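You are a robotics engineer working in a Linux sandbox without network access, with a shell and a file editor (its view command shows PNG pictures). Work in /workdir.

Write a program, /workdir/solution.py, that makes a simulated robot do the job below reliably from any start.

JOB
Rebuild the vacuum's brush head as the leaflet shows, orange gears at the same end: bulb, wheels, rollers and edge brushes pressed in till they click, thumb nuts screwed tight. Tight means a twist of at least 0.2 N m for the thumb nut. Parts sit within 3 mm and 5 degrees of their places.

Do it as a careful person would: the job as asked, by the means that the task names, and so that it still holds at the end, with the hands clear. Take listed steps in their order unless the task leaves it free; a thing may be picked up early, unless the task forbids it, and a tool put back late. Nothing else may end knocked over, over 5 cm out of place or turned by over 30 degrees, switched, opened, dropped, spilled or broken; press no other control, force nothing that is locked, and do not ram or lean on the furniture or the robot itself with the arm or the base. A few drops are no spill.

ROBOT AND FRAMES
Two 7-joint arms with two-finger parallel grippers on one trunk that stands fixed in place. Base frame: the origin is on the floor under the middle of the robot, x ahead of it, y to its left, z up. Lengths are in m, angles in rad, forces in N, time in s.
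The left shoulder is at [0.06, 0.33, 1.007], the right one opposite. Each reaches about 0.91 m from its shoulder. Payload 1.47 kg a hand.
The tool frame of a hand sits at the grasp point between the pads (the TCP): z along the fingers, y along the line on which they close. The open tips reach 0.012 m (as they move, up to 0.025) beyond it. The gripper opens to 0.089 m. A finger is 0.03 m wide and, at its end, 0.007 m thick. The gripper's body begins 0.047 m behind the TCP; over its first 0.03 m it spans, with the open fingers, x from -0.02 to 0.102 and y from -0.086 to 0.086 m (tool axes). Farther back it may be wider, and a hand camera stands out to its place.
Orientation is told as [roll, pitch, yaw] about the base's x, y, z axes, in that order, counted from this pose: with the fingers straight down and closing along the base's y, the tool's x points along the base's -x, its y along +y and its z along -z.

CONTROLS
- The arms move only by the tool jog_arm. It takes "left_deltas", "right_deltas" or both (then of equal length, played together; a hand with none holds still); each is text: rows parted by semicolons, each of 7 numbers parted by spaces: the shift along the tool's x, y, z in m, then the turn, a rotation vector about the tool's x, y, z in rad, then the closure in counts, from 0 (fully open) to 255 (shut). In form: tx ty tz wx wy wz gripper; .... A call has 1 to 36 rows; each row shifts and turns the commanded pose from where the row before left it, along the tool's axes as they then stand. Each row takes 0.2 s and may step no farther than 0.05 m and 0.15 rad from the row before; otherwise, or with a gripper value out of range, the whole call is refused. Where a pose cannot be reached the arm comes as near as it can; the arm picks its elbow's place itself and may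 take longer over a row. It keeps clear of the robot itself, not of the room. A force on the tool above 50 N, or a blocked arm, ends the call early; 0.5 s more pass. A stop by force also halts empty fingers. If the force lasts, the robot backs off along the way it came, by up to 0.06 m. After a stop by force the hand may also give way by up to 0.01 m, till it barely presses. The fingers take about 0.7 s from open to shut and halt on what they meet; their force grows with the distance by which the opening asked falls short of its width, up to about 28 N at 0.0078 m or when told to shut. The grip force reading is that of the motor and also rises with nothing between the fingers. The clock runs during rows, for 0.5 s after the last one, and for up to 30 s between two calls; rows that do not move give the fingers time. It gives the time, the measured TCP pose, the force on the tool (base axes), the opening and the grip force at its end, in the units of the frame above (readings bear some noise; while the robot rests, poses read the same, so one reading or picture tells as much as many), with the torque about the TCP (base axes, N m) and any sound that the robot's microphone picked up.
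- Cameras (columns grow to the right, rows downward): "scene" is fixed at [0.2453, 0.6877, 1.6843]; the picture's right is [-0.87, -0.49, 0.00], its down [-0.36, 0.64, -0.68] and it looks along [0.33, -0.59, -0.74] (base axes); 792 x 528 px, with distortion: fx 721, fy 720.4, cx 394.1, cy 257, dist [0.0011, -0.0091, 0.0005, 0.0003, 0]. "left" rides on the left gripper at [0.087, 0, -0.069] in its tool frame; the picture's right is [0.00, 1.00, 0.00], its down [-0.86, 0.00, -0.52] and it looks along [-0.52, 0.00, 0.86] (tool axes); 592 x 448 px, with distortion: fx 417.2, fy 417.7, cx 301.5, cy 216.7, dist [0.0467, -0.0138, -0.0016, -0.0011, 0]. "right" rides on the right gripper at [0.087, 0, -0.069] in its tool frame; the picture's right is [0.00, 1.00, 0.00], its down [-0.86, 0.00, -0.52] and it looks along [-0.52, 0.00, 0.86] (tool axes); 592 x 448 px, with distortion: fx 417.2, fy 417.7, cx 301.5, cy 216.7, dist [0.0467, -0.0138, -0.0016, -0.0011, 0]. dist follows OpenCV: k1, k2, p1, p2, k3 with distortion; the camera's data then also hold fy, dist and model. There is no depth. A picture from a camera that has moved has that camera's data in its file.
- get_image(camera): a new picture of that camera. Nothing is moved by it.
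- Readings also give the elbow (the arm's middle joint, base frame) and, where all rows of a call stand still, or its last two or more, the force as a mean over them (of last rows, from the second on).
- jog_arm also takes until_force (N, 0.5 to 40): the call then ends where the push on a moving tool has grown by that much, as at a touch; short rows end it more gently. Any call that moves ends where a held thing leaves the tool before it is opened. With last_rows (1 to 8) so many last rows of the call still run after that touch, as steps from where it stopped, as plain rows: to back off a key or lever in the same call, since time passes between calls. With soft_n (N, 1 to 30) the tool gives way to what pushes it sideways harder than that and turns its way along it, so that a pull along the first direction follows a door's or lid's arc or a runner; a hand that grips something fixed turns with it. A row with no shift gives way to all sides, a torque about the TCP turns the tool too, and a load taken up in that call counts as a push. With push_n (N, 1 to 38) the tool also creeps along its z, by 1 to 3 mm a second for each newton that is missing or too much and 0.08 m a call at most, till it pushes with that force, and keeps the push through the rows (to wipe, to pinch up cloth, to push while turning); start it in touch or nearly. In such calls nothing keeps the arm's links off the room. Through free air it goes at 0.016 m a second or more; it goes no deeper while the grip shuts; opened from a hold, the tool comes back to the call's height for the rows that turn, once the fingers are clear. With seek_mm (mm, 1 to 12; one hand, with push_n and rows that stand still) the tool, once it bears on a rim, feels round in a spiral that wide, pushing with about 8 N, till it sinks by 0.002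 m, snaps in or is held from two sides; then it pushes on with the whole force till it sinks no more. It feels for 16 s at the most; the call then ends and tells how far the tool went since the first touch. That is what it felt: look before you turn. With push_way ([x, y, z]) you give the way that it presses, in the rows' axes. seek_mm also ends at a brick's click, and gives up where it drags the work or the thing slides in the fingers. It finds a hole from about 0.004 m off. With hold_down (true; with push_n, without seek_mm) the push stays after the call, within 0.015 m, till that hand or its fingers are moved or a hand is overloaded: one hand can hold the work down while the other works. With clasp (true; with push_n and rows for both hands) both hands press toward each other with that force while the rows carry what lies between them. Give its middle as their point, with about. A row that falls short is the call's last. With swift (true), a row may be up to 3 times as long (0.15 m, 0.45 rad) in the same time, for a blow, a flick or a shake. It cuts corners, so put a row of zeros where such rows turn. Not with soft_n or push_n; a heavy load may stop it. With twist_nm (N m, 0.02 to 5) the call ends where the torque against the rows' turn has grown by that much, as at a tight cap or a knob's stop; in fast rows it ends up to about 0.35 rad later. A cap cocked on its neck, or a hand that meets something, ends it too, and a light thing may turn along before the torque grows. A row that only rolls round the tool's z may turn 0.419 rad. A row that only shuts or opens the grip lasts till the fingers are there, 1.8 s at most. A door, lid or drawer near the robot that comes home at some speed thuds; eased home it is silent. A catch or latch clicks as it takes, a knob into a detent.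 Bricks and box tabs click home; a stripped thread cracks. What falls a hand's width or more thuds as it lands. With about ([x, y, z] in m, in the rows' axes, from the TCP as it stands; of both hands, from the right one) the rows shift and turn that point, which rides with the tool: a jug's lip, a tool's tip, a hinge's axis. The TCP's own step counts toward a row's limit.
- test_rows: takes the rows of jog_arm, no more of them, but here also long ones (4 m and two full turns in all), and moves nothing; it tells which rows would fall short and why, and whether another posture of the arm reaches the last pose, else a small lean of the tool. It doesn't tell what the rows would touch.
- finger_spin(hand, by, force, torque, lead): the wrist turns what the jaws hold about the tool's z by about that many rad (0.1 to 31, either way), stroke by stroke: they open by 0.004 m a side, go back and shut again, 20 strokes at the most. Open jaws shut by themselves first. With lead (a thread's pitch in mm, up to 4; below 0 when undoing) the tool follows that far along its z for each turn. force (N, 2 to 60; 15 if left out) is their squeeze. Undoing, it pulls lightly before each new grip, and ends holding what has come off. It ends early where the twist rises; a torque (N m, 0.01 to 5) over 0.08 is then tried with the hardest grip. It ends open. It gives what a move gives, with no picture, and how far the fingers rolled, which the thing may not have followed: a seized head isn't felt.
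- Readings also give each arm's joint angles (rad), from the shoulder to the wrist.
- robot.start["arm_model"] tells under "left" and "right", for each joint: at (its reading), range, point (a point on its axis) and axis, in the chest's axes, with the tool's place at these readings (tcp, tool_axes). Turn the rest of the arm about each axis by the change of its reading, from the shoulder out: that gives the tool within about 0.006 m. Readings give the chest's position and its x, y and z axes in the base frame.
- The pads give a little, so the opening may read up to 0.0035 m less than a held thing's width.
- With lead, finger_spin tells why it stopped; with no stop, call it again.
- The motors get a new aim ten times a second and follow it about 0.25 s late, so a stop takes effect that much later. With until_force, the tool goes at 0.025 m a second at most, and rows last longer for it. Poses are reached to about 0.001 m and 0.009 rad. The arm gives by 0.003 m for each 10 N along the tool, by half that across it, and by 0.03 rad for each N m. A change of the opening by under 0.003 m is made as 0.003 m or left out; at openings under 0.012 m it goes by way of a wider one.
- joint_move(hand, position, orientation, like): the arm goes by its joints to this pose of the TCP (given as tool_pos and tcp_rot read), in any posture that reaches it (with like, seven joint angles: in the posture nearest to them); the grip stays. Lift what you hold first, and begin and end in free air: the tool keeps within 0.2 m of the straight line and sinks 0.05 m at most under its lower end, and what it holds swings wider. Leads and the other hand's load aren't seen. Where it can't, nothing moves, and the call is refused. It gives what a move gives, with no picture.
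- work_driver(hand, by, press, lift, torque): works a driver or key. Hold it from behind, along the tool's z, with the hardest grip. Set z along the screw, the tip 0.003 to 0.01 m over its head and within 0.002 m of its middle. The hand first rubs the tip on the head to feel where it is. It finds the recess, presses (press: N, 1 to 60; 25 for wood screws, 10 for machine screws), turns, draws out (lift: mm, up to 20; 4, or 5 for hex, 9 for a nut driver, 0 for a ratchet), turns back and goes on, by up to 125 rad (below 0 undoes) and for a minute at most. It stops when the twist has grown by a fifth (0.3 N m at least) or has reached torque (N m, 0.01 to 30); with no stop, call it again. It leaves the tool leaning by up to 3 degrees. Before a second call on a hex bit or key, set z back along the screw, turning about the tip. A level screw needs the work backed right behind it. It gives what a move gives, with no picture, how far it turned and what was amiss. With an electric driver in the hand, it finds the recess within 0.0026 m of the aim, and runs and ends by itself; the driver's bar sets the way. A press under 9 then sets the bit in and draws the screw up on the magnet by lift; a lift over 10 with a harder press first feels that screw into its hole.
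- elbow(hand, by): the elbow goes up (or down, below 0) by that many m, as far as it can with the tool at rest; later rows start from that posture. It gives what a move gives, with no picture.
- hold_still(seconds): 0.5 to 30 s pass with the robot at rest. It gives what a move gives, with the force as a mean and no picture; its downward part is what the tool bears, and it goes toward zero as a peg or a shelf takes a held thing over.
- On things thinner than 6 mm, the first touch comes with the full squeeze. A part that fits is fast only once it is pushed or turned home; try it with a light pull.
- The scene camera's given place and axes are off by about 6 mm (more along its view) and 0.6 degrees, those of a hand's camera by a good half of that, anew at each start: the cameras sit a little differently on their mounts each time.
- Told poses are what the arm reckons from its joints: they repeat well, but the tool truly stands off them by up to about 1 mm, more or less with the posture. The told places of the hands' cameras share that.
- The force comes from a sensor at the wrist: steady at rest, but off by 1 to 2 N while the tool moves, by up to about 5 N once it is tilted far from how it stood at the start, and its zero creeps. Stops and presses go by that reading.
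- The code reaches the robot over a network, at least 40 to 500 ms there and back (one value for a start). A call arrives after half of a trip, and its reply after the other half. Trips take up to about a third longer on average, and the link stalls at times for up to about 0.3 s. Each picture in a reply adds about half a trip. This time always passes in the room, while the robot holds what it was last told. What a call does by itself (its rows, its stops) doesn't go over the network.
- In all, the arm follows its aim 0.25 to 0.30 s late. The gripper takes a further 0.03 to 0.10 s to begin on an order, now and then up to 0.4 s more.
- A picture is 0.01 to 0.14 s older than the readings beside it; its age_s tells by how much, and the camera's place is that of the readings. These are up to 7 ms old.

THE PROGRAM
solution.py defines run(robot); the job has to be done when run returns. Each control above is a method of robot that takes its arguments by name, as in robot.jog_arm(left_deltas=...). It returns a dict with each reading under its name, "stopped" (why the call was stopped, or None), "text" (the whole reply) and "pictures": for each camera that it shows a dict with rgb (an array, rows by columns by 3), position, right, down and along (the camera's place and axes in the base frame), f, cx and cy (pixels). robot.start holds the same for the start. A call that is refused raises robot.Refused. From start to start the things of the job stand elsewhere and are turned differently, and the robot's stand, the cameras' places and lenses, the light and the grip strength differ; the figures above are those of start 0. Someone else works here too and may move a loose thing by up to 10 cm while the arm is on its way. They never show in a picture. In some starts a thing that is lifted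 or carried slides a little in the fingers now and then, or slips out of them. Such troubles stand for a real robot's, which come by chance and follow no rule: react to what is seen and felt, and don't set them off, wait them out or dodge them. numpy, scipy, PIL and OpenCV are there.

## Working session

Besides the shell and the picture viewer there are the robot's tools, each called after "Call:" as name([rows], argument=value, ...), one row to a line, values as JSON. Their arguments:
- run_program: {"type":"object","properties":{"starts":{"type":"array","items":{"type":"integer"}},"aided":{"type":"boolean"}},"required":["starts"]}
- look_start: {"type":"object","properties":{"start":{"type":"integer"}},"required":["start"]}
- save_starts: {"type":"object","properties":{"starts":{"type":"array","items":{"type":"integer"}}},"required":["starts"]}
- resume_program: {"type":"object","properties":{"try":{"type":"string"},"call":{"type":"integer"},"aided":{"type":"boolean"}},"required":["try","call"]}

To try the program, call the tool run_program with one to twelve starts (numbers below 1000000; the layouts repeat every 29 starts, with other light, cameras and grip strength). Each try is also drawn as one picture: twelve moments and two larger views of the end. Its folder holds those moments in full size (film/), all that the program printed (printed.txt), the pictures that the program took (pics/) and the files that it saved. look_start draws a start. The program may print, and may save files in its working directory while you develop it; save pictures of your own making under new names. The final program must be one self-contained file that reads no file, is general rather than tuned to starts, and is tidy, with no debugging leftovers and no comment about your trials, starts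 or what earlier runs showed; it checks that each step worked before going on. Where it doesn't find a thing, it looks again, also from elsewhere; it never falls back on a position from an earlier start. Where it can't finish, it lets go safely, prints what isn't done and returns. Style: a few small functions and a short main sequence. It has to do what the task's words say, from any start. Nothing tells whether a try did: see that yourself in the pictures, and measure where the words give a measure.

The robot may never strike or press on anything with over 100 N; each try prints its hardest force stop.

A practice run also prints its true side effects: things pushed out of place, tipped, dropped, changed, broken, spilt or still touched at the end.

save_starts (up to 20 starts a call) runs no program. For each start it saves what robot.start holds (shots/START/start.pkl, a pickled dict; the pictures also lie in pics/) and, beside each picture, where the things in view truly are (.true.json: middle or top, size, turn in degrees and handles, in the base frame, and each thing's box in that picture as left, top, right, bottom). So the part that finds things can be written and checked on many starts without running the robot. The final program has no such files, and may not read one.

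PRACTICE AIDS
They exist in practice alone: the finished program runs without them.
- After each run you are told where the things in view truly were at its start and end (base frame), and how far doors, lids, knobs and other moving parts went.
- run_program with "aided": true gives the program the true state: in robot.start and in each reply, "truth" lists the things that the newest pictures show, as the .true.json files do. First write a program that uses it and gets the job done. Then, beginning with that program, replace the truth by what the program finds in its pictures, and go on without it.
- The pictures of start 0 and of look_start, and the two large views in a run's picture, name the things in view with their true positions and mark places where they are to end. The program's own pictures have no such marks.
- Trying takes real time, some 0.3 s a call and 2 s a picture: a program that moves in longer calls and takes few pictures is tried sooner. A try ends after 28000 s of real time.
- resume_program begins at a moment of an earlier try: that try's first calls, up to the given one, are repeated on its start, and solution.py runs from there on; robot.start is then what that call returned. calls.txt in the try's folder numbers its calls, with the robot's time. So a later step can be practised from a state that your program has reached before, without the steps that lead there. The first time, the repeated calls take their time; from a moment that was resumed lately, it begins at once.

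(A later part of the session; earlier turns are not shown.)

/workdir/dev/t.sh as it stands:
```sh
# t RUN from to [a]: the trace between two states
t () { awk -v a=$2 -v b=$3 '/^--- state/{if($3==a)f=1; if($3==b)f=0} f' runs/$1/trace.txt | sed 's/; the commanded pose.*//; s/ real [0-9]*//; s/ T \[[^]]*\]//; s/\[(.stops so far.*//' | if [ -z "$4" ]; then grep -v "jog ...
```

```bash
cd /workdir; cat src/e_bench.py src/f_drag.py
```

```text
# ---------------------------------------------------------------- finding things

def levelled(pose):
    """A pose set flat on the table."""
    return shift(*pose[:2, 3], TABLE) @ turn(z=yaw_of(pose))


def ground_of(frame):
    """The shell, tray or loose thing that a frame rides on."""
    while frame.base.base is not None:
        frame = frame.base
    return frame


def viewpoint(target, distance, yaw, lean=(0, 0)):
    """The hand pose from which the camera has the target in the free part of its picture."""
    pose = hand_pose([0, 0, 0], yaw, lean)
    return shift(*target - carry(pose @ MOUNT, unit(np.array([0, -0.1, 1])) * distance)) @ pose


def table_end(view, start, way):
    """Where the table ends, going that way from a point on it: at the first sharp, straight change of tone."""
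    way, size = np.array(way), np.array(view.tones.shape[1::-1])
    points = np.r_[start, TABLE] + np.arange(0, 0.14, 0.002)[:, None] * way
    strips = [view.pixels(point + np.linspace(-0.15, 0.15, 31)[:, None] * np.cross(way, [0, 0, 1])) for point in points]
    tones = sample(view.tones, np.array(strips).clip(0, size - 1))
    change = np.median(np.linalg.norm(tones[3:] - tones[:-3], axis=2), axis=1)
    return points[(change > 0.6 * change.max()).argmax() + 2] @ np.abs(way)


def attitudes(part, step):
    """The ways, about a step apart, in which a part may lean or lie, save those in which it would stand tall.

    The plate is too wide to turn over as it falls.
    """
    alike, kept = part.alike[:, :3, :3], []
    for roll, pitch in itertools.product(np.arange(0, 2 * np.pi, step), np.linspace(-np.pi / 2, np.pi / 2, 2 * int(np.pi / 2 / step) + 3)):
        pose = turn(y=pitch) @ turn(x=roll)
        up = pose[2, :3]
        possible = np.ptp(part.shape.skin @ up) < 0.095 and (up[2] > 0 or part.name != "sole plate")
        if possible and all((alike @ up @ other[2, :3]).max() < np.cos(0.7 * step) for other in kept):
            kept.append(pose)
    return kept


class Bench:
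    """The arms, and what is known of the things on the table."""

    def __init__(self, robot):
        self.arms = Arm(robot, "left"), Arm(robot, "right")
        self.table = Frame(local=shift(z=TABLE))
        self.shell = Thing("shell", SHELL, self.table)
        self.trays = Thing("drive tray", DRIVE_TRAY, self.table), Thing("sole tray", SOLE_TRAY, self.table)
        self.parts = parts_in_order(self.shell, *self.trays)
        self.plate = next(part for part in self.parts if part.name == "sole plate")
        self.known, self.edge, self.sides = [], None, None       # edge and sides: the table's front, right and left ends

    def fixtures(self, thing):
        """A thing with the parts that are held fast on it."""
        fast = [part for part in self.parts if not part.loose and thing in (part.base, part.base.base) and part is not thing]
        return [thing] + [each for part in fast for each in self.fixtures(part)]

    def others(self, thing):
        return [other for other in self.known if not other.rides_on(thing)]

    def free_arms(self):
        return [arm for arm in self.arms if not any(part.base is arm for part in self.parts)]

    def take_turn(self, arm):
        """Get the other arm out of the way of this one."""
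        for other in self.arms:
            if other is not arm:
                other.park()

    def floor_at(self, part):
        """What a loose part would lie on where it is, and how far above that one's origin."""
        floors = [(tray, 0.0123 if part is self.plate else 0.004) for tray in self.trays] + [(self.shell, 0.0042), (self.plate, 0.003)]
        return [(self.table, 0), *[(base, height) for base, height in floors if base is not part and base in self.known
                                   and (np.abs(inv(base.pose) @ part.pose)[:2, 3] < base.shape.high[:2]).all()]][-1]

    def bed(self, thing, eye):
        """Move a loose part along the line of sight from that pose, till it lies on what is under it."""
        for _ in range(3 * thing.loose):
            base, height = self.floor_at(thing)
            sight = (thing.pose - eye)[:3, 3]
            over = carry(inv(base.pose) @ thing.pose, thing.shape.skin)[:, 2].min() - height
            thing.put(shift(*sight * -over / sight[2]) @ thing.pose, base)

    def vacant(self, points):
        """Which of the points lie outside all known parts."""
        free = np.ones(len(points), bool)
        for part in set(self.parts) & set(self.known):
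            local = carry(inv(part.pose), points)
            near = part.shape.near(local, 0.003)
            free[near] &= part.shape.distance(local[near]) > 0.003
        return free

    def has_room(self, thing):
        """Whether a part, where it is thought to be, stays out of the other parts."""
        parts = [other for other in self.others(thing) if other in self.parts and not thing.rides_on(other)]
        return thing not in self.parts or (gap(thing.shape, thing.pose, parts, -0.004) > -0.004 and all(
            other.shape.distance(carry(inv(other.pose), [thing.pose[:3, 3]])) > 0.001 for other in parts))

    def match(self, view, thing, starts, span, sweep):
        """Put a thing where it best fits a picture, near one of these poses; tell the support."""
        shown, results = self.fixtures(thing), [(0, thing.pose, thing.base)]
        scene, cell = list({*self.known, *shown}), np.clip(min(span, thing.shape.radius) / 25, 0.0015, 0.006)
        for start in starts:
            thing.put(start, thing.base)
            self.bed(thing, raised(start, 1))
            count = 3 if span < 0.03 else 5 if cell > 0.003 else 12
            for pose in [thing.pose] * (span < 0.03) + glide(view, thing, shown, span, sweep, cell, count):
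                thing.put(pose, thing.base)
                self.bed(thing, view.camera)
                if span > 0.03 and self.has_room(thing):
                    thing.put(glide(view, thing, shown, 1.4 * cell, min(sweep, 0.06), 0.0015, 1)[0], thing.base)
                if self.has_room(thing):
                    fit([view], shown, scene, {thing: (3, 3, 0.4, 0.5, 0.5, 2) if thing in self.parts else (3, 3, 1, 0.15, 0.15, 2)})
                    results.append((support(view, shown, scene) * view.credit(thing), thing.pose, thing.base))
        score, pose, base = best(results)
        thing.put(pose, base)
        return score

    def sees(self, view, thing, starts, span, sweep, least):
        """Whether a thing is matched with that much support; if not, its pose stays as it was."""
        before = thing.pose, thing.base
        if self.match(view, thing, starts, span, sweep) > least:
            thing.put(min((thing.pose @ same for same in thing.turns), key=lambda pose: apart(pose, before[0])[1]), thing.base)
            return True
        thing.put(*before)
        return False

    def spot(self, view, thing, point, span):
        """Search a picture round a point for a thing, lying or standing in any turn."""
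        yaw, sweep = yaw_of(thing.pose @ at(yaw=90)) - np.pi / 2, np.pi / 2 * (thing.name != "thumb nut")
        rests = [shift(*point[:2], TABLE) @ turn(z=yaw + side) @ rest for rest in thing.rests for side in {0, 2 * sweep}]
        return self.sees(view, thing, rests, span, sweep, thing.sure)

    def overview(self, arm, y):
        self.take_turn(arm)
        arm.travel(hand_pose([0.62, y, TABLE + 0.43], np.pi, (0, -0.58)), opening=0.089)
        return arm.look()

    def find(self, thing, views=()):
        """Search the whole table for a thing: in the given overviews, then in new ones."""
        last = thing.pose[1, 3]
        stands = sorted([(arm, arm.sign * y) for arm in self.free_arms() for y in (0.05, 0.25, 0.45)], key=lambda stand: abs(stand[1] - last))
        for view in itertools.chain(views, (self.overview(*stand) for stand in stands)):
            view.blot_out(self.others(thing))
            if self.spot(view, thing, (0.68, view.camera[1, 3]), 0.25):
                self.known = [other for other in self.known if other not in self.fixtures(thing)] + self.fixtures(thing)
                return
        raise Trouble(f"the {thing.name} is nowhere to be seen")

    def follow(self, view, thing):
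        """Correct the pose of the shell or a tray from a picture that should show it; tell whether it did."""
        return (self.sees(view, thing, [levelled(thing.pose)], 0.012, 0.06, 0.8 * thing.sure)
                or self.spot(view, thing, thing.pose[:2, 3], 0.13))

    def confirm(self, view, part):
        """Whether a picture shows a part about where it is thought to be; if so, its pose is corrected."""
        start, results = part.pose, []
        for pose in [start] + glide(view, part, [part], 0.012, 0.03, 0.0015, 3):
            part.put(pose, part.base)
            fit([view], [part], self.known, {part: (2, 2, 0.4, 0.5, 0.5, 2)})
            results.append((support(view, [part], self.known, strict=False) - 25 * apart(part.pose, start)[0], part.pose))
        score, pose = best(results)
        part.put(pose if score > 0.27 else start, part.base)
        return score > 0.27

    def locate(self, view, part):
        """Correct a resting part's pose from a picture that should show it."""
        ground, before = ground_of(part), part.pose
        if ground is not part:
            self.follow(view, ground)
        if self.spot(view, part, part.pose[:2, 3], 0.015) if part.loose else self.confirm(view, part):
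            return
        if ground is not part:
            self.find(ground)
        if apart(part.pose, before)[0] < 0.01:
            self.lose(part)
            raise Trouble(f"the {part.name} is not where it was")

    def lose(self, part):
        part.put(part.pose, self.table)
        part.loose = False
        self.known.remove(part)

    def try_pose(self, views, part, pose):
        """Fit a lost part to some views, beginning at that pose; gives the support and the fitted pose."""
        scene = self.known + [part]
        part.put(pose, self.table)
        for _ in range(2):
            fit(views, [part], scene, {part: (3, 3, 3, 6, 6, 6)})
        floor, height = self.floor_at(part)
        sunk = floor.pose[2, 3] + height - part.points[:, 2].min()
        score = np.mean(np.sort([support(view, [part], scene) for view in views])[-2:]) * np.mean([view.credit(part) for view in views])
        floored = sunk > -0.005 and (floor is not self.table or part.pose[0, 3] > self.edge)
        borne = floored or gap(part.shape, part.pose, self.known, 0.004) < 0.004
        return score * (borne and sunk < 0.005 and self.has_room(part)), raised(part.pose, sunk * (sunk > -0.002))

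    def close_in(self, views, part, pose, cell):
        """The likeliest pose of a part within a cell or so of this one, in place and in turn."""
        near = [nudge(pose, 0.8 * cell / part.shape.radius * np.r_[0, 0, 0, way]) for way in itertools.product((0, -1, 1), repeat=3)]
        return search(views, part, [part], near, [1.3 * cell] * 3, cell / 2, 1)[0]

    def rummage(self, views, part, point, span, likely):
        """Search some views round a point for a part, in the likely poses and in any other; gives the best support and pose."""
        cell = np.clip(part.shape.radius / 9, 0.003, 0.012)
        step, results = 2 * cell / part.shape.radius, [(0, shift(*point))]
        results += [self.try_pose(views, part, pose) for pose in likely if np.abs(pose[:2, 3] - point[:2]).max() < span]
        if best(results)[0] > 0.5:
            return best(results)
        for view in views:
            view.blot_out(self.known)
        poses = [pose for attitude in attitudes(part, step) for pose in swept(shift(*point) @ attitude, np.pi, step)[1:]]
        for pose in search(views, part, [part], poses, (span, span, min(span, 0.036)), cell, 16, self.vacant):
            for scale in 0.5 ** np.arange(1 + (cell > 0.005)):
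                pose = self.close_in(views, part, pose, scale * cell)
            results.append(self.try_pose(views, part, pose))
        pose = best(results)[1]
        twins = [at(x, yaw=yaw) for x in (-11, -6, 0, 6, 11) for yaw in (0, 180)] + [at(z=z) @ turn(x=np.pi) for z in (-3, 0, 3)]
        return best(results + [self.try_pose(views, part, pose @ twin) for twin in twins])

    def hunt(self, part):
        """Search for a lost part: round where it was, in its seat and holder, then all over the table; at last a poorer likeness will do."""
        (right, left), likely = self.sides, [part.pose, (part.plan.source if part.plan else part).pose, part.seat.pose]
        last = part.pose[:2, 3].clip([self.edge + 0.02, right], [0.78, left - 0.05])
        grid = itertools.product((self.edge + 0.07, 0.78), np.linspace(right + 0.05, left - 0.1, 6))
        points = [(*point, TABLE + 0.038) for point in sorted([last, *grid], key=lambda point: np.linalg.norm(point - last))]

        @functools.cache
        def look(point, distance, span, scale=1):
            views = list(self.circle(self.arms[int(point[1] < 0)], point, distance, scale=scale))
            return self.rummage(views, part, point, span, likely) if views else (0, None)

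        def leads():
            for least, point in itertools.product((0.36, 0.24), points):
                score, pose = look(point, 0.3, 0.12)
                if score > 0.8 * least:
                    yield least, pose
                if point is points[0]:
                    yield from ((least, pose) for pose in likely[1:] if least > 0.3 and pose[2, 3] < HOVER)

        for least, pose in leads():
            score, pose = look(tuple(pose[:3, 3]), 0.16 + part.shape.radius, 0.012, part.scale)
            if score > least:
                part.put(max(pose @ part.alike, key=lambda pose: pose[2, 2] - abs(pose[2, 1])), self.table)
                part.put(part.pose, self.floor_at(part)[0])
                return self.known.append(part)
        raise Trouble(f"the {part.name} is nowhere to be seen")

    def survey(self):
        """Find everything, and learn how the cameras sit."""
        for arm in self.arms:
            arm.settle(arm.home)
        left, right = [[self.overview(arm, arm.sign * y) for y in (0.33, 0.05)] for arm in self.arms]
        self.find(self.shell, [left[1], right[1]])
        for arm in self.arms[::-1]:
            if not self.calibrate(arm):
                self.find(self.shell)
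                self.calibrate(arm)
        self.find(self.trays[0], left + right)
        self.find(self.trays[1], right + left)
        for part in self.parts:
            if part.loose:
                self.find(part, right)
        drive, sole = (tray.pose[:2, 3] for tray in self.trays)
        front = min(drive[0], sole[0]) - 0.175
        self.edge = sorted(table_end(view, (front, view.camera[1, 3]), (-1, 0, 0)) for view in left + right)[2]
        self.sides = table_end(right[0], sole - [0, 0.18], (0, -1, 0)), table_end(left[0], drive + [0, 0.18], (0, 1, 0))

    def circle(self, arm, point, distance, swings=(0, -1.3, 1.3), leans=(0, 0, 0), scale=1):
        """Views of a point from several sides: the hand is turned by each swing, and leant outward at least that much."""
        self.take_turn(arm)
        bearing = arm.bearing(shift(*point))
        for swing, least in zip(swings, leans):
            poses = [viewpoint(point, distance, bearing + np.pi + swing, lean * np.array([np.sin(bearing), -np.cos(bearing)]))
                     for lean in np.arange(least, 1, 0.1)]
            for pose in itertools.islice(filter(arm.reaches, poses), 1):
                arm.travel(pose, opening=0.089)
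                yield arm.look(scale)

    def calibrate(self, arm):
        """Learn how the camera sits on the hand, from looks at the shell with the hand turned and leant."""
        shell = self.shell
        views = list(self.circle(arm, carry(shell.pose, [0, 0, 0.02]), 0.25, (-1.7, -0.85, 0, 0.85, 1.7), (0, 0.4, 0, 0.4, 0)))

        def matched(view):
            return self.match(view, shell, [levelled(shell.pose)], 0.018, 0.06)

        def merit(mount):
            arm.mount.local = mount
            return matched(views[1]) + matched(views[3])

        arm.mount.local = max((MOUNT @ at(z=out) for out in range(-12, 13, 4)), key=merit)
        for _ in range(2):
            places = [shell.pose[:3, 3] for view in views if matched(view) is not None]
            errors = np.vstack([np.c_[np.eye(3), view.tool[:3, :3]] for view in views] + [10 * np.eye(6)[2]])
            place, offset = np.linalg.lstsq(errors, np.r_[np.concatenate(places), 10 * TABLE], rcond=None)[0].reshape(2, 3)
            arm.mount.local = shift(*-offset) @ arm.mount.local
            shell.put(levelled(shift(*place) @ turn(z=yaw_of(shell.pose))), self.table)
            fit(views, [shell], self.known, {shell: (5, 5, 0, 0, 0, 3), arm.mount: (5, 5, 5, 1, 1, 1)}, (5, 4, 3, 2.5, 2, 2, 2))
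        return min(support(view, [shell], self.known) for view in views) > 0.47

    def clearance(self, pose, opening, things):
        """How near a hand in that pose comes to the table or to these things."""
        shape = hand_shape(round(opening / MM))
        height = carry(pose, shape.skin)[:, 2].min() - TABLE
        return height if height < 0 else min(gap(shape, pose, things), height)


# ---------------------------------------------------------------- sliding the shell and the trays within reach

FACING = -np.pi / 2          # the yaw at which the shell and the trays are worked on


def hold_of(grip, flip=0, tilt=0):
    """The hand's pose in the frame of the part that it grips."""
    closing = (at(yaw=90), turn(), turn(x=np.pi / 2))[grip.axis] @ at(yaw=flip)
    return at(*grip.spot) @ closing @ turn(y=np.radians(tilt)) @ shift(z=(grip.tips + grip.short) * MM + tip_reach(grip.width * MM)) @ DOWN


def handles(bench, thing):
    """Grasps on a thing's walls, in its own frame."""
    x, y = np.array([0.1385, 0.0935] if thing is bench.shell else thing.shape.high[:2] - 0.0015)
    tips = 0.03 if thing is bench.shell else 0.0055
    spots = [(s * x, along * y, 90) for s in (-1, 1) for along in (-0.72, -0.3, 0.2, 0.6)]
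    spots += [(along * x, s * y, 0) for s in (-1, 1) for along in (-0.7, -0.35, 0, 0.35, 0.7)]
    grasps = [shift(x, y, tips + tip_reach(0)) @ at(yaw=yaw + flip) @ DOWN for x, y, yaw in spots for flip in (0, 180)]
    if bench.plate.base is thing is bench.shell:
        return [bench.plate.local @ at(x) @ hold_of(bench.plate.grips[0], flip) for x in (-45, 0, 45) for flip in (0, 180)]
    return [grasp for grasp in grasps if thing.shape.distance(carry(grasp, [[0, 0, tip_reach(0) - 0.001]])) < 0]


def route(start, *goals):
    """Poses on the table in short steps from start through the goals."""
    poses = [start]
    for goal in goals:
        last = poses[-1]
        way, angle = (goal - last)[:3, 3], wrap(yaw_of(goal) - yaw_of(last))
        count = int(max(np.linalg.norm(way) / 0.03, abs(angle) / 0.25)) + 1
        poses += [nudge(last, np.r_[way, 0, 0, angle] * k / count) for k in range(1, count + 1)]
    return poses


def best_pull(bench, thing, grasps, poses):
    """The arm and the handle that take a thing farthest along these poses, and how many of them.

    The fingers keep off the worktop that adjoins the table on the left.
    """
    pulls = []
    for handle in grasps:
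        hands = list(itertools.takewhile(lambda hand: hand[1, 3] < bench.sides[1] - 0.03, np.array(poses) @ handle))
        room = bench.clearance(thing.pose @ handle, 0.018, [other for other in bench.known if other is not thing])
        if room > 0.001 and bench.clearance(raised(thing.pose @ handle, 0.003), 0.018, [thing]) > 0.003:
            for arm in bench.free_arms():
                count = len(list(itertools.takewhile(arm.reaches, hands)))
                if count > 1 and arm.reaches(raised(hands[0], 0.11), raised(hands[count - 1], 0.11)):
                    lever = abs(np.cross(poses[0][:3, :3] @ handle[:3, 3], unit((poses[count - 1] - poses[0])[:3, 3]))[2])
                    effort = lever + np.linalg.norm(hands[0][:3, 3] - arm.shoulder) + 0.02 * abs(arm.posture(hands[0])[6])
                    pulls.append((count - effort, arm, handle, count))
    if not pulls:
        raise Trouble(f"no hand can get hold of the {thing.name}")
    return best(pulls)[1:]


def pull(arm, thing, handle, poses):
    """Take a thing by a handle and draw it through these poses; tell whether the fingers got down to the handle."""
    grasp = levelled(thing.pose) @ handle
    arm.move(raised(grasp, 0.06), raised(grasp, 0.035), opening=0.018)
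    down = arm.move(grasp, until_force=5)
    if down:
        arm.move(opening=0)
        arm.move(*[pose @ handle for pose in poses], pace=0.016, until_force=20)
        thing.put(arm.pose @ inv(handle), thing.base)
        arm.move(opening=0.018)
    arm.rise(0.03, pace=0.01)
    arm.rise(0.08)
    arm.move(opening=0.06)
    return down


def slide(bench, thing, goal, via=None):
    """Slide the shell or a tray over the table to a pose, holding it by a wall, in as many pulls as it takes."""
    grasps = handles(bench, thing)
    for _ in range(7):
        if (apart(thing.pose, goal) < [0.009, 0.09]).all():
            return
        start = levelled(thing.pose)
        poses = route(start, *([via(start)] if via else []), goal)
        arm, handle, count = best_pull(bench, thing, grasps, poses)
        bench.take_turn(arm)
        arm.travel(raised(start @ handle, 0.11), opening=0.06)
        if not bench.follow(arm.look(), thing):
            bench.find(thing)
        elif apart(thing.pose, start)[0] < 0.025:
            if not pull(arm, thing, handle, poses[1:count]):
                grasps = [grasp for grasp in grasps if apart(grasp, handle)[0] > 0.01] or grasps
            if not bench.follow(arm.look(), thing):
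                bench.find(thing)
    raise Trouble(f"the {thing.name} would not slide into place")


def facing(x, y):
    return shift(x, y, TABLE) @ turn(z=FACING)


def bring_trays(bench, room):
    """Slide the trays within reach, and apart to make room for the shell."""
    (drive, sole), plate, (right, left) = bench.trays, bench.plate, bench.sides
    slide(bench, drive, facing(0.63, min(max(drive.pose[1, 3], 0.365 + room), left - 0.136)))
    x = min(sole.pose[0, 3], 0.735 - plate.local[1, 3] * (plate.base is sole))
    slide(bench, sole, facing(x, max(min(sole.pose[1, 3], -0.385 - room), right + 0.08)))


def bring_shell(bench, inset, y):
    """Slide the shell to the table's front."""
    goal = facing(max(bench.edge + inset, 0.58), y)

    def room_to_turn(start):
        if apart(start, goal)[1] < 0.5:
            return start
        return shift(min(start[0, 3], bench.edge + 0.14), np.clip(start[1, 3], -0.04, 0.04), TABLE) @ turn(z=yaw_of(start))

    slide(bench, bench.shell, goal, room_to_turn)
```

```bash
cd /workdir; sed -n 1,300p src/g_parts.py
```

```text
# ---------------------------------------------------------------- planning a part's move

LOOK = 0.075                 # how far over a grasp or a seat the hand stops to look

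SEAT_TILTS = 0, 10, -10, 20, -20, 30, 40, -30, -40
ANY_TILT = sorted(range(-180, 180, 10), key=abs)
YAWS = [at(yaw=yaw) for yaw in (0, 45, -45, 90, -90, 135, -135, 180)]

# grasp is the hand's pose in the part's frame, placed the part's in the site's; the openings are to take it and to let it go.
Plan = namedtuple("Plan", "arm grip grasp source site placed openings")
Body = namedtuple("Body", "shape pose")


def in_air(site):
    return site.pose[2, 3] > HOVER


def hands_at(part, site, hold):
    """For each turn that leaves a part the same, how awkward a hold is at a site, and the hand's pose; the handiest first."""
    def awkwardness(hand):
        misses = sum((np.abs(hand - miss) < [0.2, 0.2, 0.2, 0.008]).all() for miss in part.misses)
        return 1.2 * np.linalg.norm(lean_of(hand)) + 2 * abs(hand[2, 1]) + 0.4 * misses

    hands = [(site.pose @ same @ hold, same) for same in part.alike]
    return sorted([(awkwardness(hand), hand, same) for hand, same in hands if hand[2, 2] < (0.1 if in_air(site) else -0.4)],
                  key=lambda option: option[0])


def best_stance(bench, arm, part, site, hold, width, obstacles=()):
    """The best way for a hand to hold a part at a site: its merit, the part's turn and the opening."""
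    stances, outward = [], (site.pose - ground_of(site).pose)[:3, 3] * [1, 1, 0]
    bodies = [Body(part.shape, site.pose), *obstacles, *bench.others(part)]
    for awkward, hand, same in hands_at(part, site, hold):
        if stances and best(stances)[0] > 0.3 - awkward:
            break
        if in_air(site) and hand[2, 2] > -0.9 and hand[:2, 2] @ [0.5, -arm.sign] < 0.4:       # each hand keeps to its own side
            continue
        for margin in 0.008, 0.004, 0.0025:
            room = bench.clearance(raised(hand, 0.002), width + 2 * margin, bodies)
            if room > 0.001:
                angles, shut = arm.posture(hand), raised(hand, 0.0005 if site is part.seat else 0.004)
                if angles is None or bench.clearance(shut, width, bodies[1:]) < 0 or not arm.reaches(raised(hand, max(LOOK, HOVER - hand[2, 3]))):
                    break
                cramp = 200 * (0.004 - min(room, margin, 0.004)) - 10 * margin
                strain = 0.05 * abs(angles[6]) + max(0.9 - angles[3], 0) + 3 * max(0.6 - abs(angles[5]), 0)
                stances.append((-awkward - cramp - strain - 1.5 * outward @ hand[:3, 0], same, width + 2 * margin))
                if room > 0.0039:
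                    break
    return best(stances)


def bite(part, grip, hold):
    """The area with which either finger bears on a part, in square millimetres."""
    pads = np.mgrid[-14:15:2, -1:2:2, -23:0:2].transpose(2, 1, 3, 0) * [1, grip.width / 2 - 1.2, 1] * MM
    return min(4 * (part.shape.distance(carry(hold @ shift(z=tip_reach(grip.width * MM)), pad.reshape(-1, 3))) < 0).sum() for pad in pads)


def drawback(part, grip):
    return 0.3 * (part.grips + [grip]).index(grip) + 0.08 * grip.short


@functools.cache
def holds(part, grips, tilts):
    """The different ways in which a hand may hold a part."""
    seen, found = np.zeros((0, 4, 4)), []
    for grip, tilt, flip in itertools.product(grips, tilts, (0, 180)):
        hold = hold_of(grip, flip, tilt)
        if not (np.abs(seen - hold) < 0.001).all((1, 2)).any() and (not grip.short or bite(part, grip, hold) > 60):
            seen = np.r_[seen, part.alike @ hold]
            found.append((grip, hold))
    return found


def holds_between(part, source, sites, grips, tilts):
    """The holds that might serve at both ends of a move, each with the most merit that it can have; the best first."""
    rated, ends = [], {tuple(site.pose[2, :3].round(1)): site for site in sites}.values()
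    for grip, hold in holds(part, tuple(grips), tuple(tilts)):
        takes, gives = hands_at(part, source, hold), [option[0] for end in ends for option in hands_at(part, end, hold)[:1]]
        if takes and gives:
            rated.append((-drawback(part, grip) - takes[0][0] - min(gives), grip, hold))
    return sorted(rated, key=lambda hold: -hold[0])


def plan_move(bench, part, source, sites, grips, tilts, arms, obstacles=()):
    """The best way to take a part from a source to one of the sites, if there is any."""
    chosen = -np.inf, None
    for (most, grip, hold), arm in itertools.product(holds_between(part, source, sites, grips, tilts), arms):
        if chosen[0] > most + 0.1:
            break
        take = best_stance(bench, arm, part, source, hold, grip.width * MM, obstacles)
        for site in sites if take else []:
            give = best_stance(bench, arm, part, site, hold, grip.width * MM)
            if give:
                merit = take[0] + give[0] - drawback(part, grip)
                plan = Plan(arm, grip, take[1] @ hold, source, site, give[1] @ inv(take[1]), (take[2], give[2]))
                if merit > chosen[0]:
                    if in_air(site) and not relay(bench, part, plan):
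                        break
                    chosen = merit + 0.5 * (site is not part.seat), plan
    return chosen[1]


def spare_sites(bench, part, attitudes):
    """Free places on the table or a tray where a part may be set down: for each attitude, the two roomiest near each arm."""
    cell, (right, left), sites = 0.005, bench.sides, []
    grid = np.mgrid[bench.edge + 0.015:0.86:cell, right + 0.03:left - 0.03:cell].transpose(1, 2, 0)
    clutter = np.vstack([other.points[:, :2] for other in bench.others(part)] + [grid[0], grid[:, 0], grid[:, -1]])
    room = KDTree(clutter).query(grid)[0].clip(0, 0.045)
    for attitude in attitudes:
        skin = carry(attitude, part.shape.skin)
        least = np.min([np.roll(room, -cells, (0, 1)) for cells in np.unique(np.rint(skin[:, :2] / cell).astype(int), axis=0)], axis=0)
        for arm in bench.arms:
            far, spots = np.linalg.norm(grid - arm.shoulder[:2], axis=2), []
            free = (least > 0.008) & (far < 0.685)
            for spot in grid[free][np.argsort((0.05 * far - least)[free])]:
                if len(spots) < 2 and all(np.linalg.norm(spot - other) > 0.08 for other in spots):
                    floor, height = bench.floor_at(Frame(local=shift(*spot, TABLE)))
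                    if floor not in (bench.shell, bench.plate):
                        pose = shift(*spot, floor.pose[2, 3] + height - skin[:, 2].min()) @ attitude
                        sites.append(Frame(floor, inv(floor.pose) @ pose, loose=attitude[2, 2] > 0.9))
                        spots.append(spot)
    return sorted(sites, key=lambda site: round(apart(site.pose, part.pose)[0], 1))


def relay(bench, part, first):
    """How the other hand takes a part that the first one holds out to it, and brings it to its seat."""
    source = Frame(bench.table, first.site.local @ first.placed)
    giver = Body(hand_shape(round(first.grip.width) + 4), source.pose @ first.grasp)
    takers = [arm for arm in bench.arms if arm is not first.arm]
    return plan_move(bench, part, source, [part.seat], part.grips, SEAT_TILTS[:5], takers, [giver])


def onward(bench, part, source):
    """A move from a source to the part's seat; or else upright to a free place, or to the other hand if it cannot stand."""
    if part.stands:
        sites = spare_sites(bench, part, [yaw @ stand for yaw in YAWS for stand in part.stands])
    else:
        sites = [Frame(bench.table, shift(bench.edge + 0.05, 0, 0.19) @ yaw) for yaw in YAWS]
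    return (plan_move(bench, part, source, [part.seat], part.grips, SEAT_TILTS[:1 if part.name == "thumb nut" else None], bench.arms)
            or plan_move(bench, part, source, sites, part.all_grips, ANY_TILT, bench.arms))


def next_move(bench, part):
    """Take a part onward from where it is, or else lay it on a free place from which that can be done."""
    source = Frame(part.base, part.local)
    lying = turn(y=-np.pi / 2) if part.pose[2, 2] < -0.7 else turn(z=np.pi - np.arctan2(*part.pose[1::-1, 2])) @ attitude_of(part.pose)

    def onto(sites):
        return plan_move(bench, part, source, sites, part.all_grips, ANY_TILT, bench.arms)

    plan = onward(bench, part, source)
    if not plan and onto(sites := spare_sites(bench, part, [yaw @ lying for yaw in YAWS])):
        plans = (onto([site]) for site in sites if onward(bench, part, site))
        plan = next(filter(None, plans), None)
    return plan


# ---------------------------------------------------------------- picking and placing

def vantage(grasp):
    return raised(backed(grasp, LOOK - 0.025), 0.025)


def finger_room(bench, part, pose):
    """How much room the fingers have at best, to take a part in that pose from above."""
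    site = Frame(bench.table, inv(bench.table.pose) @ pose)
    hands = [(grip, sorted((option for tilt in range(0, 360, 30) for option in hands_at(part, site, hold_of(grip, 0, tilt))[:1]),
                           key=lambda option: option[0])) for grip in part.all_grips if not grip.short]
    return max(bench.clearance(raised(options[0][1] @ at(yaw=flip), 0.004), grip.width * MM + 0.006, bench.others(part))
               for grip, options in hands if options for flip in (0, 180))


def tease_out(bench, part):
    """Drag a part to where the fingers have more room, with their shut tips on top of it."""
    arm, others, start, drags = bench.arms[int(part.pose[1, 3] < 0)], bench.others(part), part.pose, []
    lifted = min(gap(part.shape, raised(start, 0.002), others, -0.01), 0.0005) - 0.0004
    for angle, spin in itertools.product(np.arange(12) * np.pi / 6, (0, -0.25, 0.25)):
        step = np.r_[0.012 * np.cos(angle), 0.012 * np.sin(angle), 0, 0, 0, spin]
        free = len(list(itertools.takewhile(lambda k: gap(part.shape, raised(nudge(start, k * step), 0.002), others, lifted) > lifted
                                            and nudge(start, k * step)[0, 3] > min(bench.edge + 0.02, start[0, 3]), (1, 2, 3, 4))))
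        for count in {(free + 1) // 2, free} - {0}:
            end = nudge(start, count * step)
            again = sum(apart(end, miss)[0] < 0.015 for miss in part.misses)
            drags.append((finger_room(bench, part, end) - 0.004 * again - 0.001 * abs(spin), count * step))
    top = np.r_[start[:2, 3], part.points[:, 2].max() + tip_reach(0)]
    for (_, step), yaw in itertools.product(sorted(drags, key=lambda drag: -drag[0]), np.pi + np.arange(8) * np.pi / 4):
        ends = hand_pose(top, yaw), nudge(hand_pose(top, yaw), step)
        if min(bench.clearance(end, 0, others) for end in ends) > 0 and arm.reaches(raised(ends[0], LOOK), *ends):
            bench.take_turn(arm)
            arm.travel(raised(ends[0], 0.01), opening=0)
            arm.move(raised(ends[0], -0.025), until_force=3)
            arm.push(4, *[nudge(arm.pose, share * step) for share in np.linspace(0, 1, 17)[1:]])
            arm.rise(0.03, pace=0.01)
            break
    part.misses.append(start)
    bench.lose(part)


def approach(bench, part):
    """Plan a part's move and bring the hand over it, till a picture from there shows it where it was expected."""
    for _ in range(5):
        plan, expected = next_move(bench, part), part.pose
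        if not plan:
            tease_out(bench, part)
            raise Trouble(f"no hand can grip the {part.name} where it lies")
        bench.take_turn(plan.arm)
        plan.arm.travel(vantage(expected @ plan.grasp), opening=0.06)
        bench.locate(plan.arm.look(part.scale), part)
        if (apart(part.pose, expected) < [0.006, 0.15]).all() and apart(plan.arm.pose, vantage(expected @ plan.grasp))[0] < 0.01:
            return plan
    bench.lose(part)
    raise Trouble(f"the {part.name} is never where it was last seen")


def take_hold(part, plan):
    """Shut the fingers on a part; tell whether they have it."""
    arm, grasp, ideal = plan.arm, part.pose @ plan.grasp, inv(plan.grasp)
    arm.move(backed(grasp, 0.035), opening=plan.openings[0])
    if arm.move(grasp, until_force=5) or apart(arm.pose, grasp)[0] < 0.003:
        arm.move(opening=0)
        if arm.holds(plan.grip.width * MM):
            part.plan, part.base, part.local = plan, arm, shift(*(inv(arm.pose) @ part.pose - ideal)[:3, 3] * [1, 0, 1]) @ ideal
            return True
        arm.move(opening=plan.openings[0])
    arm.move(backed(arm.pose, 0.035), pace=0.006)
    part.misses.append(grasp)
    return False


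def pick(bench, part):
    if not take_hold(part, approach(bench, part)):
        bench.lose(part)
        raise Trouble(f"the fingers did not get hold of the {part.name}")
    part.base.rise(0.025, pace=0.006)
    feel(part)


def feel(part):
    if not part.base.holds(part.plan.grip.width * MM):
        raise Trouble(f"the {part.name} slipped out of the fingers")


def held_pose(part, lift=0):
    """Where the hand has to be for the part in it to be that far over its site."""
    return raised(part.plan.site.pose @ part.plan.placed @ inv(part.local), lift)


def height_of(part):
    return (part.pose - part.plan.site.pose)[2, 3]


def hand_over(bench, part):
    """Hold a part out upright, for the other hand to take it from above."""
    first, giver = part.plan, part.base
    second = relay(bench, part, first)
    if not second:
        return lay_aside(bench, part)
    bench.take_turn(giver)
    giver.rise(max(HOVER + 0.05 - giver.pose[2, 3], 0), pace=0.03)
    giver.settle(second.source.pose @ first.grasp)
    second.arm.travel(vantage(part.pose @ second.grasp), opening=second.openings[0])
    giver.move()
    feel(part)
    if not take_hold(part, second):
        raise Trouble(f"the other hand did not get hold of the {part.name}")
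    giver.move(opening=first.openings[1])
    giver.move(backed(giver.aim, 0.06), pace=0.01)


def line_up(bench, part):
    """Bring a held part just over its site, by sight."""
    arm, site, ground = part.base, part.plan.site, ground_of(part.plan.site)
    for _ in range(4):
        over = held_pose(part, LOOK)
        if not arm.reaches(over):
            raise Trouble(f"the place for the {part.name} is out of reach")
        bench.take_turn(arm)
        arm.travel(over)
        feel(part)
        if ground is not site and not bench.follow(arm.look(), ground):
            bench.find(ground)
        elif apart(over, held_pose(part, LOOK))[0] < 0.015:
            break
    entry = next(lift for lift in np.arange(0, 1, 0.002) if gap(part.shape, raised(site.pose, lift), bench.others(part), 0.003) > 0.003)
    arm.move(held_pose(part, entry + 0.004), until_force=6)
    if ground is not site:
        fit([arm.look()], bench.fixtures(ground), bench.known, {ground: (1, 1, 0.3, 0.1, 0.1, 0.4)})
    arm.move(held_pose(part, entry), until_force=6)


def lower(part):
    """Lower a held part straight down till it bears; tell how far over its site it stays."""
    part.base.move(raised(part.base.aim, -height_of(part) - 0.005), pace=0.002, until_force=4)
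    feel(part)
    return height_of(part)


def rub(part, reach):
```

```bash
cd /workdir; sed -n 301,600p src/g_parts.py
```

```text
    """Rub a held part lightly round on what it bears on, so that it drops into an opening nearby."""
    start, swing = part.base.pose, 0.7 * reach / max(part.shape.radius, 0.05)
    part.base.push(4, *[nudge(start, size * np.array([reach * np.cos(0.8 * k), reach * np.sin(0.8 * k), 0, 0, 0, swing * np.sin(0.5 * k)]))
                        for k, size in enumerate(np.r_[np.linspace(0.4, 1, 23), 0])])
    part.base.ease()


def insert(bench, part):
    """Get a held part down into its seat, and tell whether it went; if not, lift it off again."""
    arm, clicks = part.base, part.base.clicks
    bottom = 0.0055 * (part.name == "thumb nut")
    slack = 0.011 if part is bench.plate else 0.0045 if part.clicks or bottom else 0.003
    line_up(bench, part)
    for reach, tolerance in (0, 0.003), (0.002, 0.003), (0.003, 0.003), (0.004, slack):
        if reach:
            rub(part, reach)
        if lower(part) < bottom + tolerance or arm.clicks > clicks:
            return True
    arm.rise(0.03, pace=0.005)
    return False


def let_go(part):
    plan = part.plan
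    part.put(plan.site.pose @ plan.placed, plan.site.base)
    part.loose = plan.site.loose
    plan.arm.move(opening=plan.openings[1])
    plan.arm.move(backed(plan.arm.pose, 0.026), pace=0.005)


def set_down(bench, part):
    """Put a held part on a spare site; unless it stands there, it has to be found anew."""
    line_up(bench, part)
    lower(part)
    let_go(part)
    if not part.loose:
        bench.lose(part)


def divert(bench, part):
    """Make a free place the site of a held part; tell whether there is one."""
    arm, hold = part.base, inv(part.local)
    upright = turn(*-lean_of(arm.pose)) @ attitude_of(part.pose)
    for site in spare_sites(bench, part, [yaw @ upright for yaw in YAWS[:5]]):
        if arm.reaches(site.pose @ hold, raised(site.pose @ hold, 0.11)) and bench.clearance(site.pose @ hold, 0.06, bench.others(part)) > 0:
            site.loose = False
            part.plan = part.plan._replace(site=site, placed=np.eye(4), openings=[part.plan.grip.width * MM + 0.016] * 2)
            return True
    return False


def lay_aside(bench, part):
    """Set a held part down on a free place, or else where it came from, to be found and taken anew."""
    if not divert(bench, part) and not in_air(part.plan.source):
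        part.plan = part.plan._replace(site=part.plan.source, placed=np.eye(4), openings=part.plan.openings[::-1])
    set_down(bench, part)


def gauge(bench, part):
    """Touch a free place with a held part, to learn how far it has slid down in the fingers."""
    plan = part.plan
    if divert(bench, part):
        line_up(bench, part)
        part.put(raised(part.pose, -lower(part)), plan.arm)
        plan.arm.rise(0.02, pace=0.01)
        part.plan = plan


# ---------------------------------------------------------------- making parts fast

def press(part):
    """Press on a part with the shut fingers, harder and harder, till it clicks."""
    arm, clicks = part.plan.arm, part.plan.arm.clicks
    over = raised(part.pose @ part.plan.grasp, 0.026)
    arm.move(over, opening=0)
    arm.move(raised(over, -0.03), pace=0.003, until_force=4)
    for newtons in 15, 24, 32, 38, 42, 45, 47, 48, 48:
        if newtons <= 38:
            arm.push(newtons, shift(*(over - arm.pose)[:2, 3], 0) @ arm.pose, soft_n=1)
        else:
            arm.rise(min(np.linalg.norm(arm.read("wrist_force")) - newtons, 0) / 1800, pace=0.001)
        if arm.clicks > clicks:
            break
    arm.ease()
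    arm.move(raised(over, 0.01), pace=0.01)


def screw(arm):
    """Run a nut down its stud; tell whether it came tight. One that binds in the first turns is undone again."""
    rolled = 0
    for _ in range(5):
        arm.note(arm.robot.finger_spin(hand=arm.side, by=31, force=25, torque=0.3, lead=1.0))
        rolled += arm.reply.get("fingers rolled", 0)
        if arm.reply["stopped"]:
            break
    tight = "torque asked" in (arm.reply["stopped"] or "")
    if tight and rolled < 20:
        arm.note(arm.robot.finger_spin(hand=arm.side, by=-31, force=40, lead=-1.0))
    arm.aim = arm.pose
    return tight and rolled >= 20


def seat_views(bench, part):
    """Views of a part's seat from several sides, with the shell's pose corrected by them."""
    shell = bench.shell
    for _ in range(3):
        expected = shell.pose
        views = list(bench.circle(part.plan.arm, part.seat.pose[:3, 3], 0.17 + part.shape.radius, scale=part.scale))
        if not (views and bench.follow(views[-1], shell)):
            bench.find(shell)
        elif apart(shell.pose, expected)[0] < 0.015:
            fit(views, bench.fixtures(shell), bench.known, {shell: (1, 1, 0.3, 0.1, 0.1, 0.4)})
            return views
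    raise Trouble("the shell is never where it was last seen")


def inspect(bench, part, tolerance):
    """Make sure that no point of a part stands out of its seated place by more than that."""
    views, seated = seat_views(bench, part), part.seat.local @ part.plan.placed
    pose = part.seat.base.pose @ seated

    def sits(pose):
        pose = raised(pose, max((part.seat.pose - pose)[2, 3], 0))          # nothing lies deeper than its seat
        return part.shape.distance(carry(inv(part.seat.pose) @ pose, part.shape.skin)).max() < tolerance

    bench.lose(part)
    fits = [bench.try_pose(views, part, start) for start in (pose, bench.close_in(views, part, pose, 0.004))]
    score, pose = max(fits, key=lambda found: found[0] + 0.06 * sits(found[1]))
    part.put(pose, bench.shell)
    if score > (0.25 if sits(pose) else 0.45):
        bench.known.append(part)
    else:
        bench.hunt(part)
    if not sits(part.pose):
        raise Trouble(f"the {part.name} does not sit in its seat")
    part.base, part.local = part.seat.base, seated


def coax(bench, part):
    """Insert a held part that may sit otherwise in the fingers than was thought: lower, or a little to either side."""
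    gauge(bench, part)
    for aside in 0, 0.0035, -0.007:
        part.local = shift(x=aside) @ part.local
        if insert(bench, part):
            return True
    return False


def tighten(bench, part):
    """Screw a held nut tight and tell whether it is; where the fingers lose it on its stud, they take it anew."""
    arm = part.base
    for attempt in range(4):
        if attempt:
            inspect(bench, part, 0.008)
            arm.travel(raised(part.pose @ part.plan.grasp, 0.03), opening=part.plan.openings[1])
            arm.move(raised(arm.aim, -0.029), until_force=5)
            arm.move(opening=0)
        tight = screw(arm)
        let_go(part)
        if tight:
            return True
    return False


def fasten(bench, part):
    """Put a held part into its seat and press or screw it home; tell whether it is as fast as it should be."""
    arm, clicks = part.base, part.base.clicks
    if not (insert(bench, part) or coax(bench, part)):
        lay_aside(bench, part)
        raise Trouble(f"the {part.name} would not go into its seat")
    if part.name == "thumb nut":
        return tighten(bench, part)
    let_go(part)
    for _ in range(4 * part.clicks):
        if arm.clicks == clicks:
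            inspect(bench, part, 0.006)
            press(part)
    if arm.clicks == clicks:
        inspect(bench, part, 0.004)
    return arm.clicks > clicks or not part.clicks


# ---------------------------------------------------------------- the job

def arrange(bench, part):
    """Slide the trays and the shell to where one arm reaches both this part and its seat, leaving room round a stray part."""
    inset = 0.083 if part.name in ("sole plate", "thumb nut") else 0.097
    y = 0.06 if part in bench.parts[:bench.parts.index(bench.plate)] else -0.07
    stray = part.base is bench.table and part.points[:, 0].min() < bench.edge + 0.22
    if stray:
        berth = 0.155 if part.loose else 0.19
        low, high = part.points[:, 1].min() - berth, part.points[:, 1].max() + berth
        y = np.clip(min(y, low) if part.pose[1, 3] > bench.shell.pose[1, 3] else max(y, high), -0.07, 0.07)
    before = [thing.pose for thing in (bench.shell, *bench.trays)]
    bring_trays(bench, 0.035 * (stray and not part.loose))
    bring_shell(bench, inset, y)
    slid = any(apart(thing.pose, pose)[0] > 0.005 for thing, pose in zip((bench.shell, *bench.trays), before))
    if slid and part.plan and part.base not in bench.arms:       # out of its holder, it may have toppled or rolled
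        bench.lose(part)
        bench.hunt(part)


def fetch(bench, part):
    """Bring the site of a held part back within reach with the other hand; failing that, lay the part aside."""
    try:
        arrange(bench, part)
        if not part.base.reaches(held_pose(part), held_pose(part, LOOK)):
            raise Trouble(f"the place for the {part.name} stays out of reach")
    except Trouble:
        lay_aside(bench, part)
        raise


def regroup(bench, part):
    """After a mishap, note whether the part is still held, and lift the hands clear."""
    if part.base in bench.arms and not part.base.holds(part.plan.grip.width * MM):
        bench.lose(part)
    for arm in bench.arms:
        if arm.closure == 255 and part.base is not arm:
            arm.move(opening=min(arm.read("gripper_width") + 0.008, 0.089))
        if arm.pose[2, 3] < HOVER - 0.01:
            arm.rise(0.03, pace=0.006)
            arm.rise(max(HOVER - arm.pose[2, 3], 0))


def install(bench, part):
    """Take a part to its seat and tell whether it is fast there; after a mishap, go on from where things then are."""
    mishaps = []
    for _ in range(14):
        if part not in bench.known:
            bench.hunt(part)
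        try:
            if part.base not in bench.arms:
                arrange(bench, part)
                pick(bench, part)
            elif not part.base.reaches(held_pose(part), held_pose(part, LOOK)):
                fetch(bench, part)
            if part.plan.site is part.seat:
                return fasten(bench, part)
            (hand_over if in_air(part.plan.site) else set_down)(bench, part)
        except Trouble as trouble:
            print(f"Mishap: {trouble}.")
            regroup(bench, part)
            mishaps.append(str(trouble))
            if mishaps.count(str(trouble)) == 5:
                break
    if part.base in bench.arms:
        lay_aside(bench, part)
    raise Trouble(f"the {part.name} could not be fitted")


def put_trays_back(bench, places):
    """Slide the shell to the middle between the trays' own places, and the trays onto those."""
    inner_edges = [carry(place, tray.shape.skin)[:, 1] for tray, place in zip(bench.trays, places)]
    bring_shell(bench, 0.13, (inner_edges[0].min() + inner_edges[1].max()) / 2)
    for tray, place in zip(bench.trays, places):
        slide(bench, tray, place)


def withdraw(arm):
    """Put down what is still held on whatever lies under it, and lift the hand clear."""
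    if arm.closure == 255:
        arm.move(raised(arm.pose, TABLE - arm.pose[2, 3]), pace=0.005, until_force=4)
        arm.move(opening=min(arm.read("gripper_width") + 0.008, 0.089))
    arm.rise(max(HOVER + 0.05 - arm.pose[2, 3], 0), pace=0.02)


def run(robot):
    bench = Bench(robot)
    todo = {part: f"make the {part.name} fast in its seat" for part in bench.parts} | {bench.trays: "put the trays back"}
    try:
        bench.survey()
        places = [levelled(tray.pose) for tray in bench.trays]
        for part in bench.parts:
            if install(bench, part):
                del todo[part]
        put_trays_back(bench, places)
        del todo[bench.trays]
    except (Trouble, robot.Refused) as trouble:
        print(f"Stopped: {trouble}.")
    for arm in bench.arms:
        withdraw(arm)
    print(f"Not done: {', '.join(todo.values())}." if todo else "The brush head is rebuilt.")
```

```bash
cd /workdir; source dev/t.sh; t 027_start407 330 385 a 220
```

```text
(no output)
```

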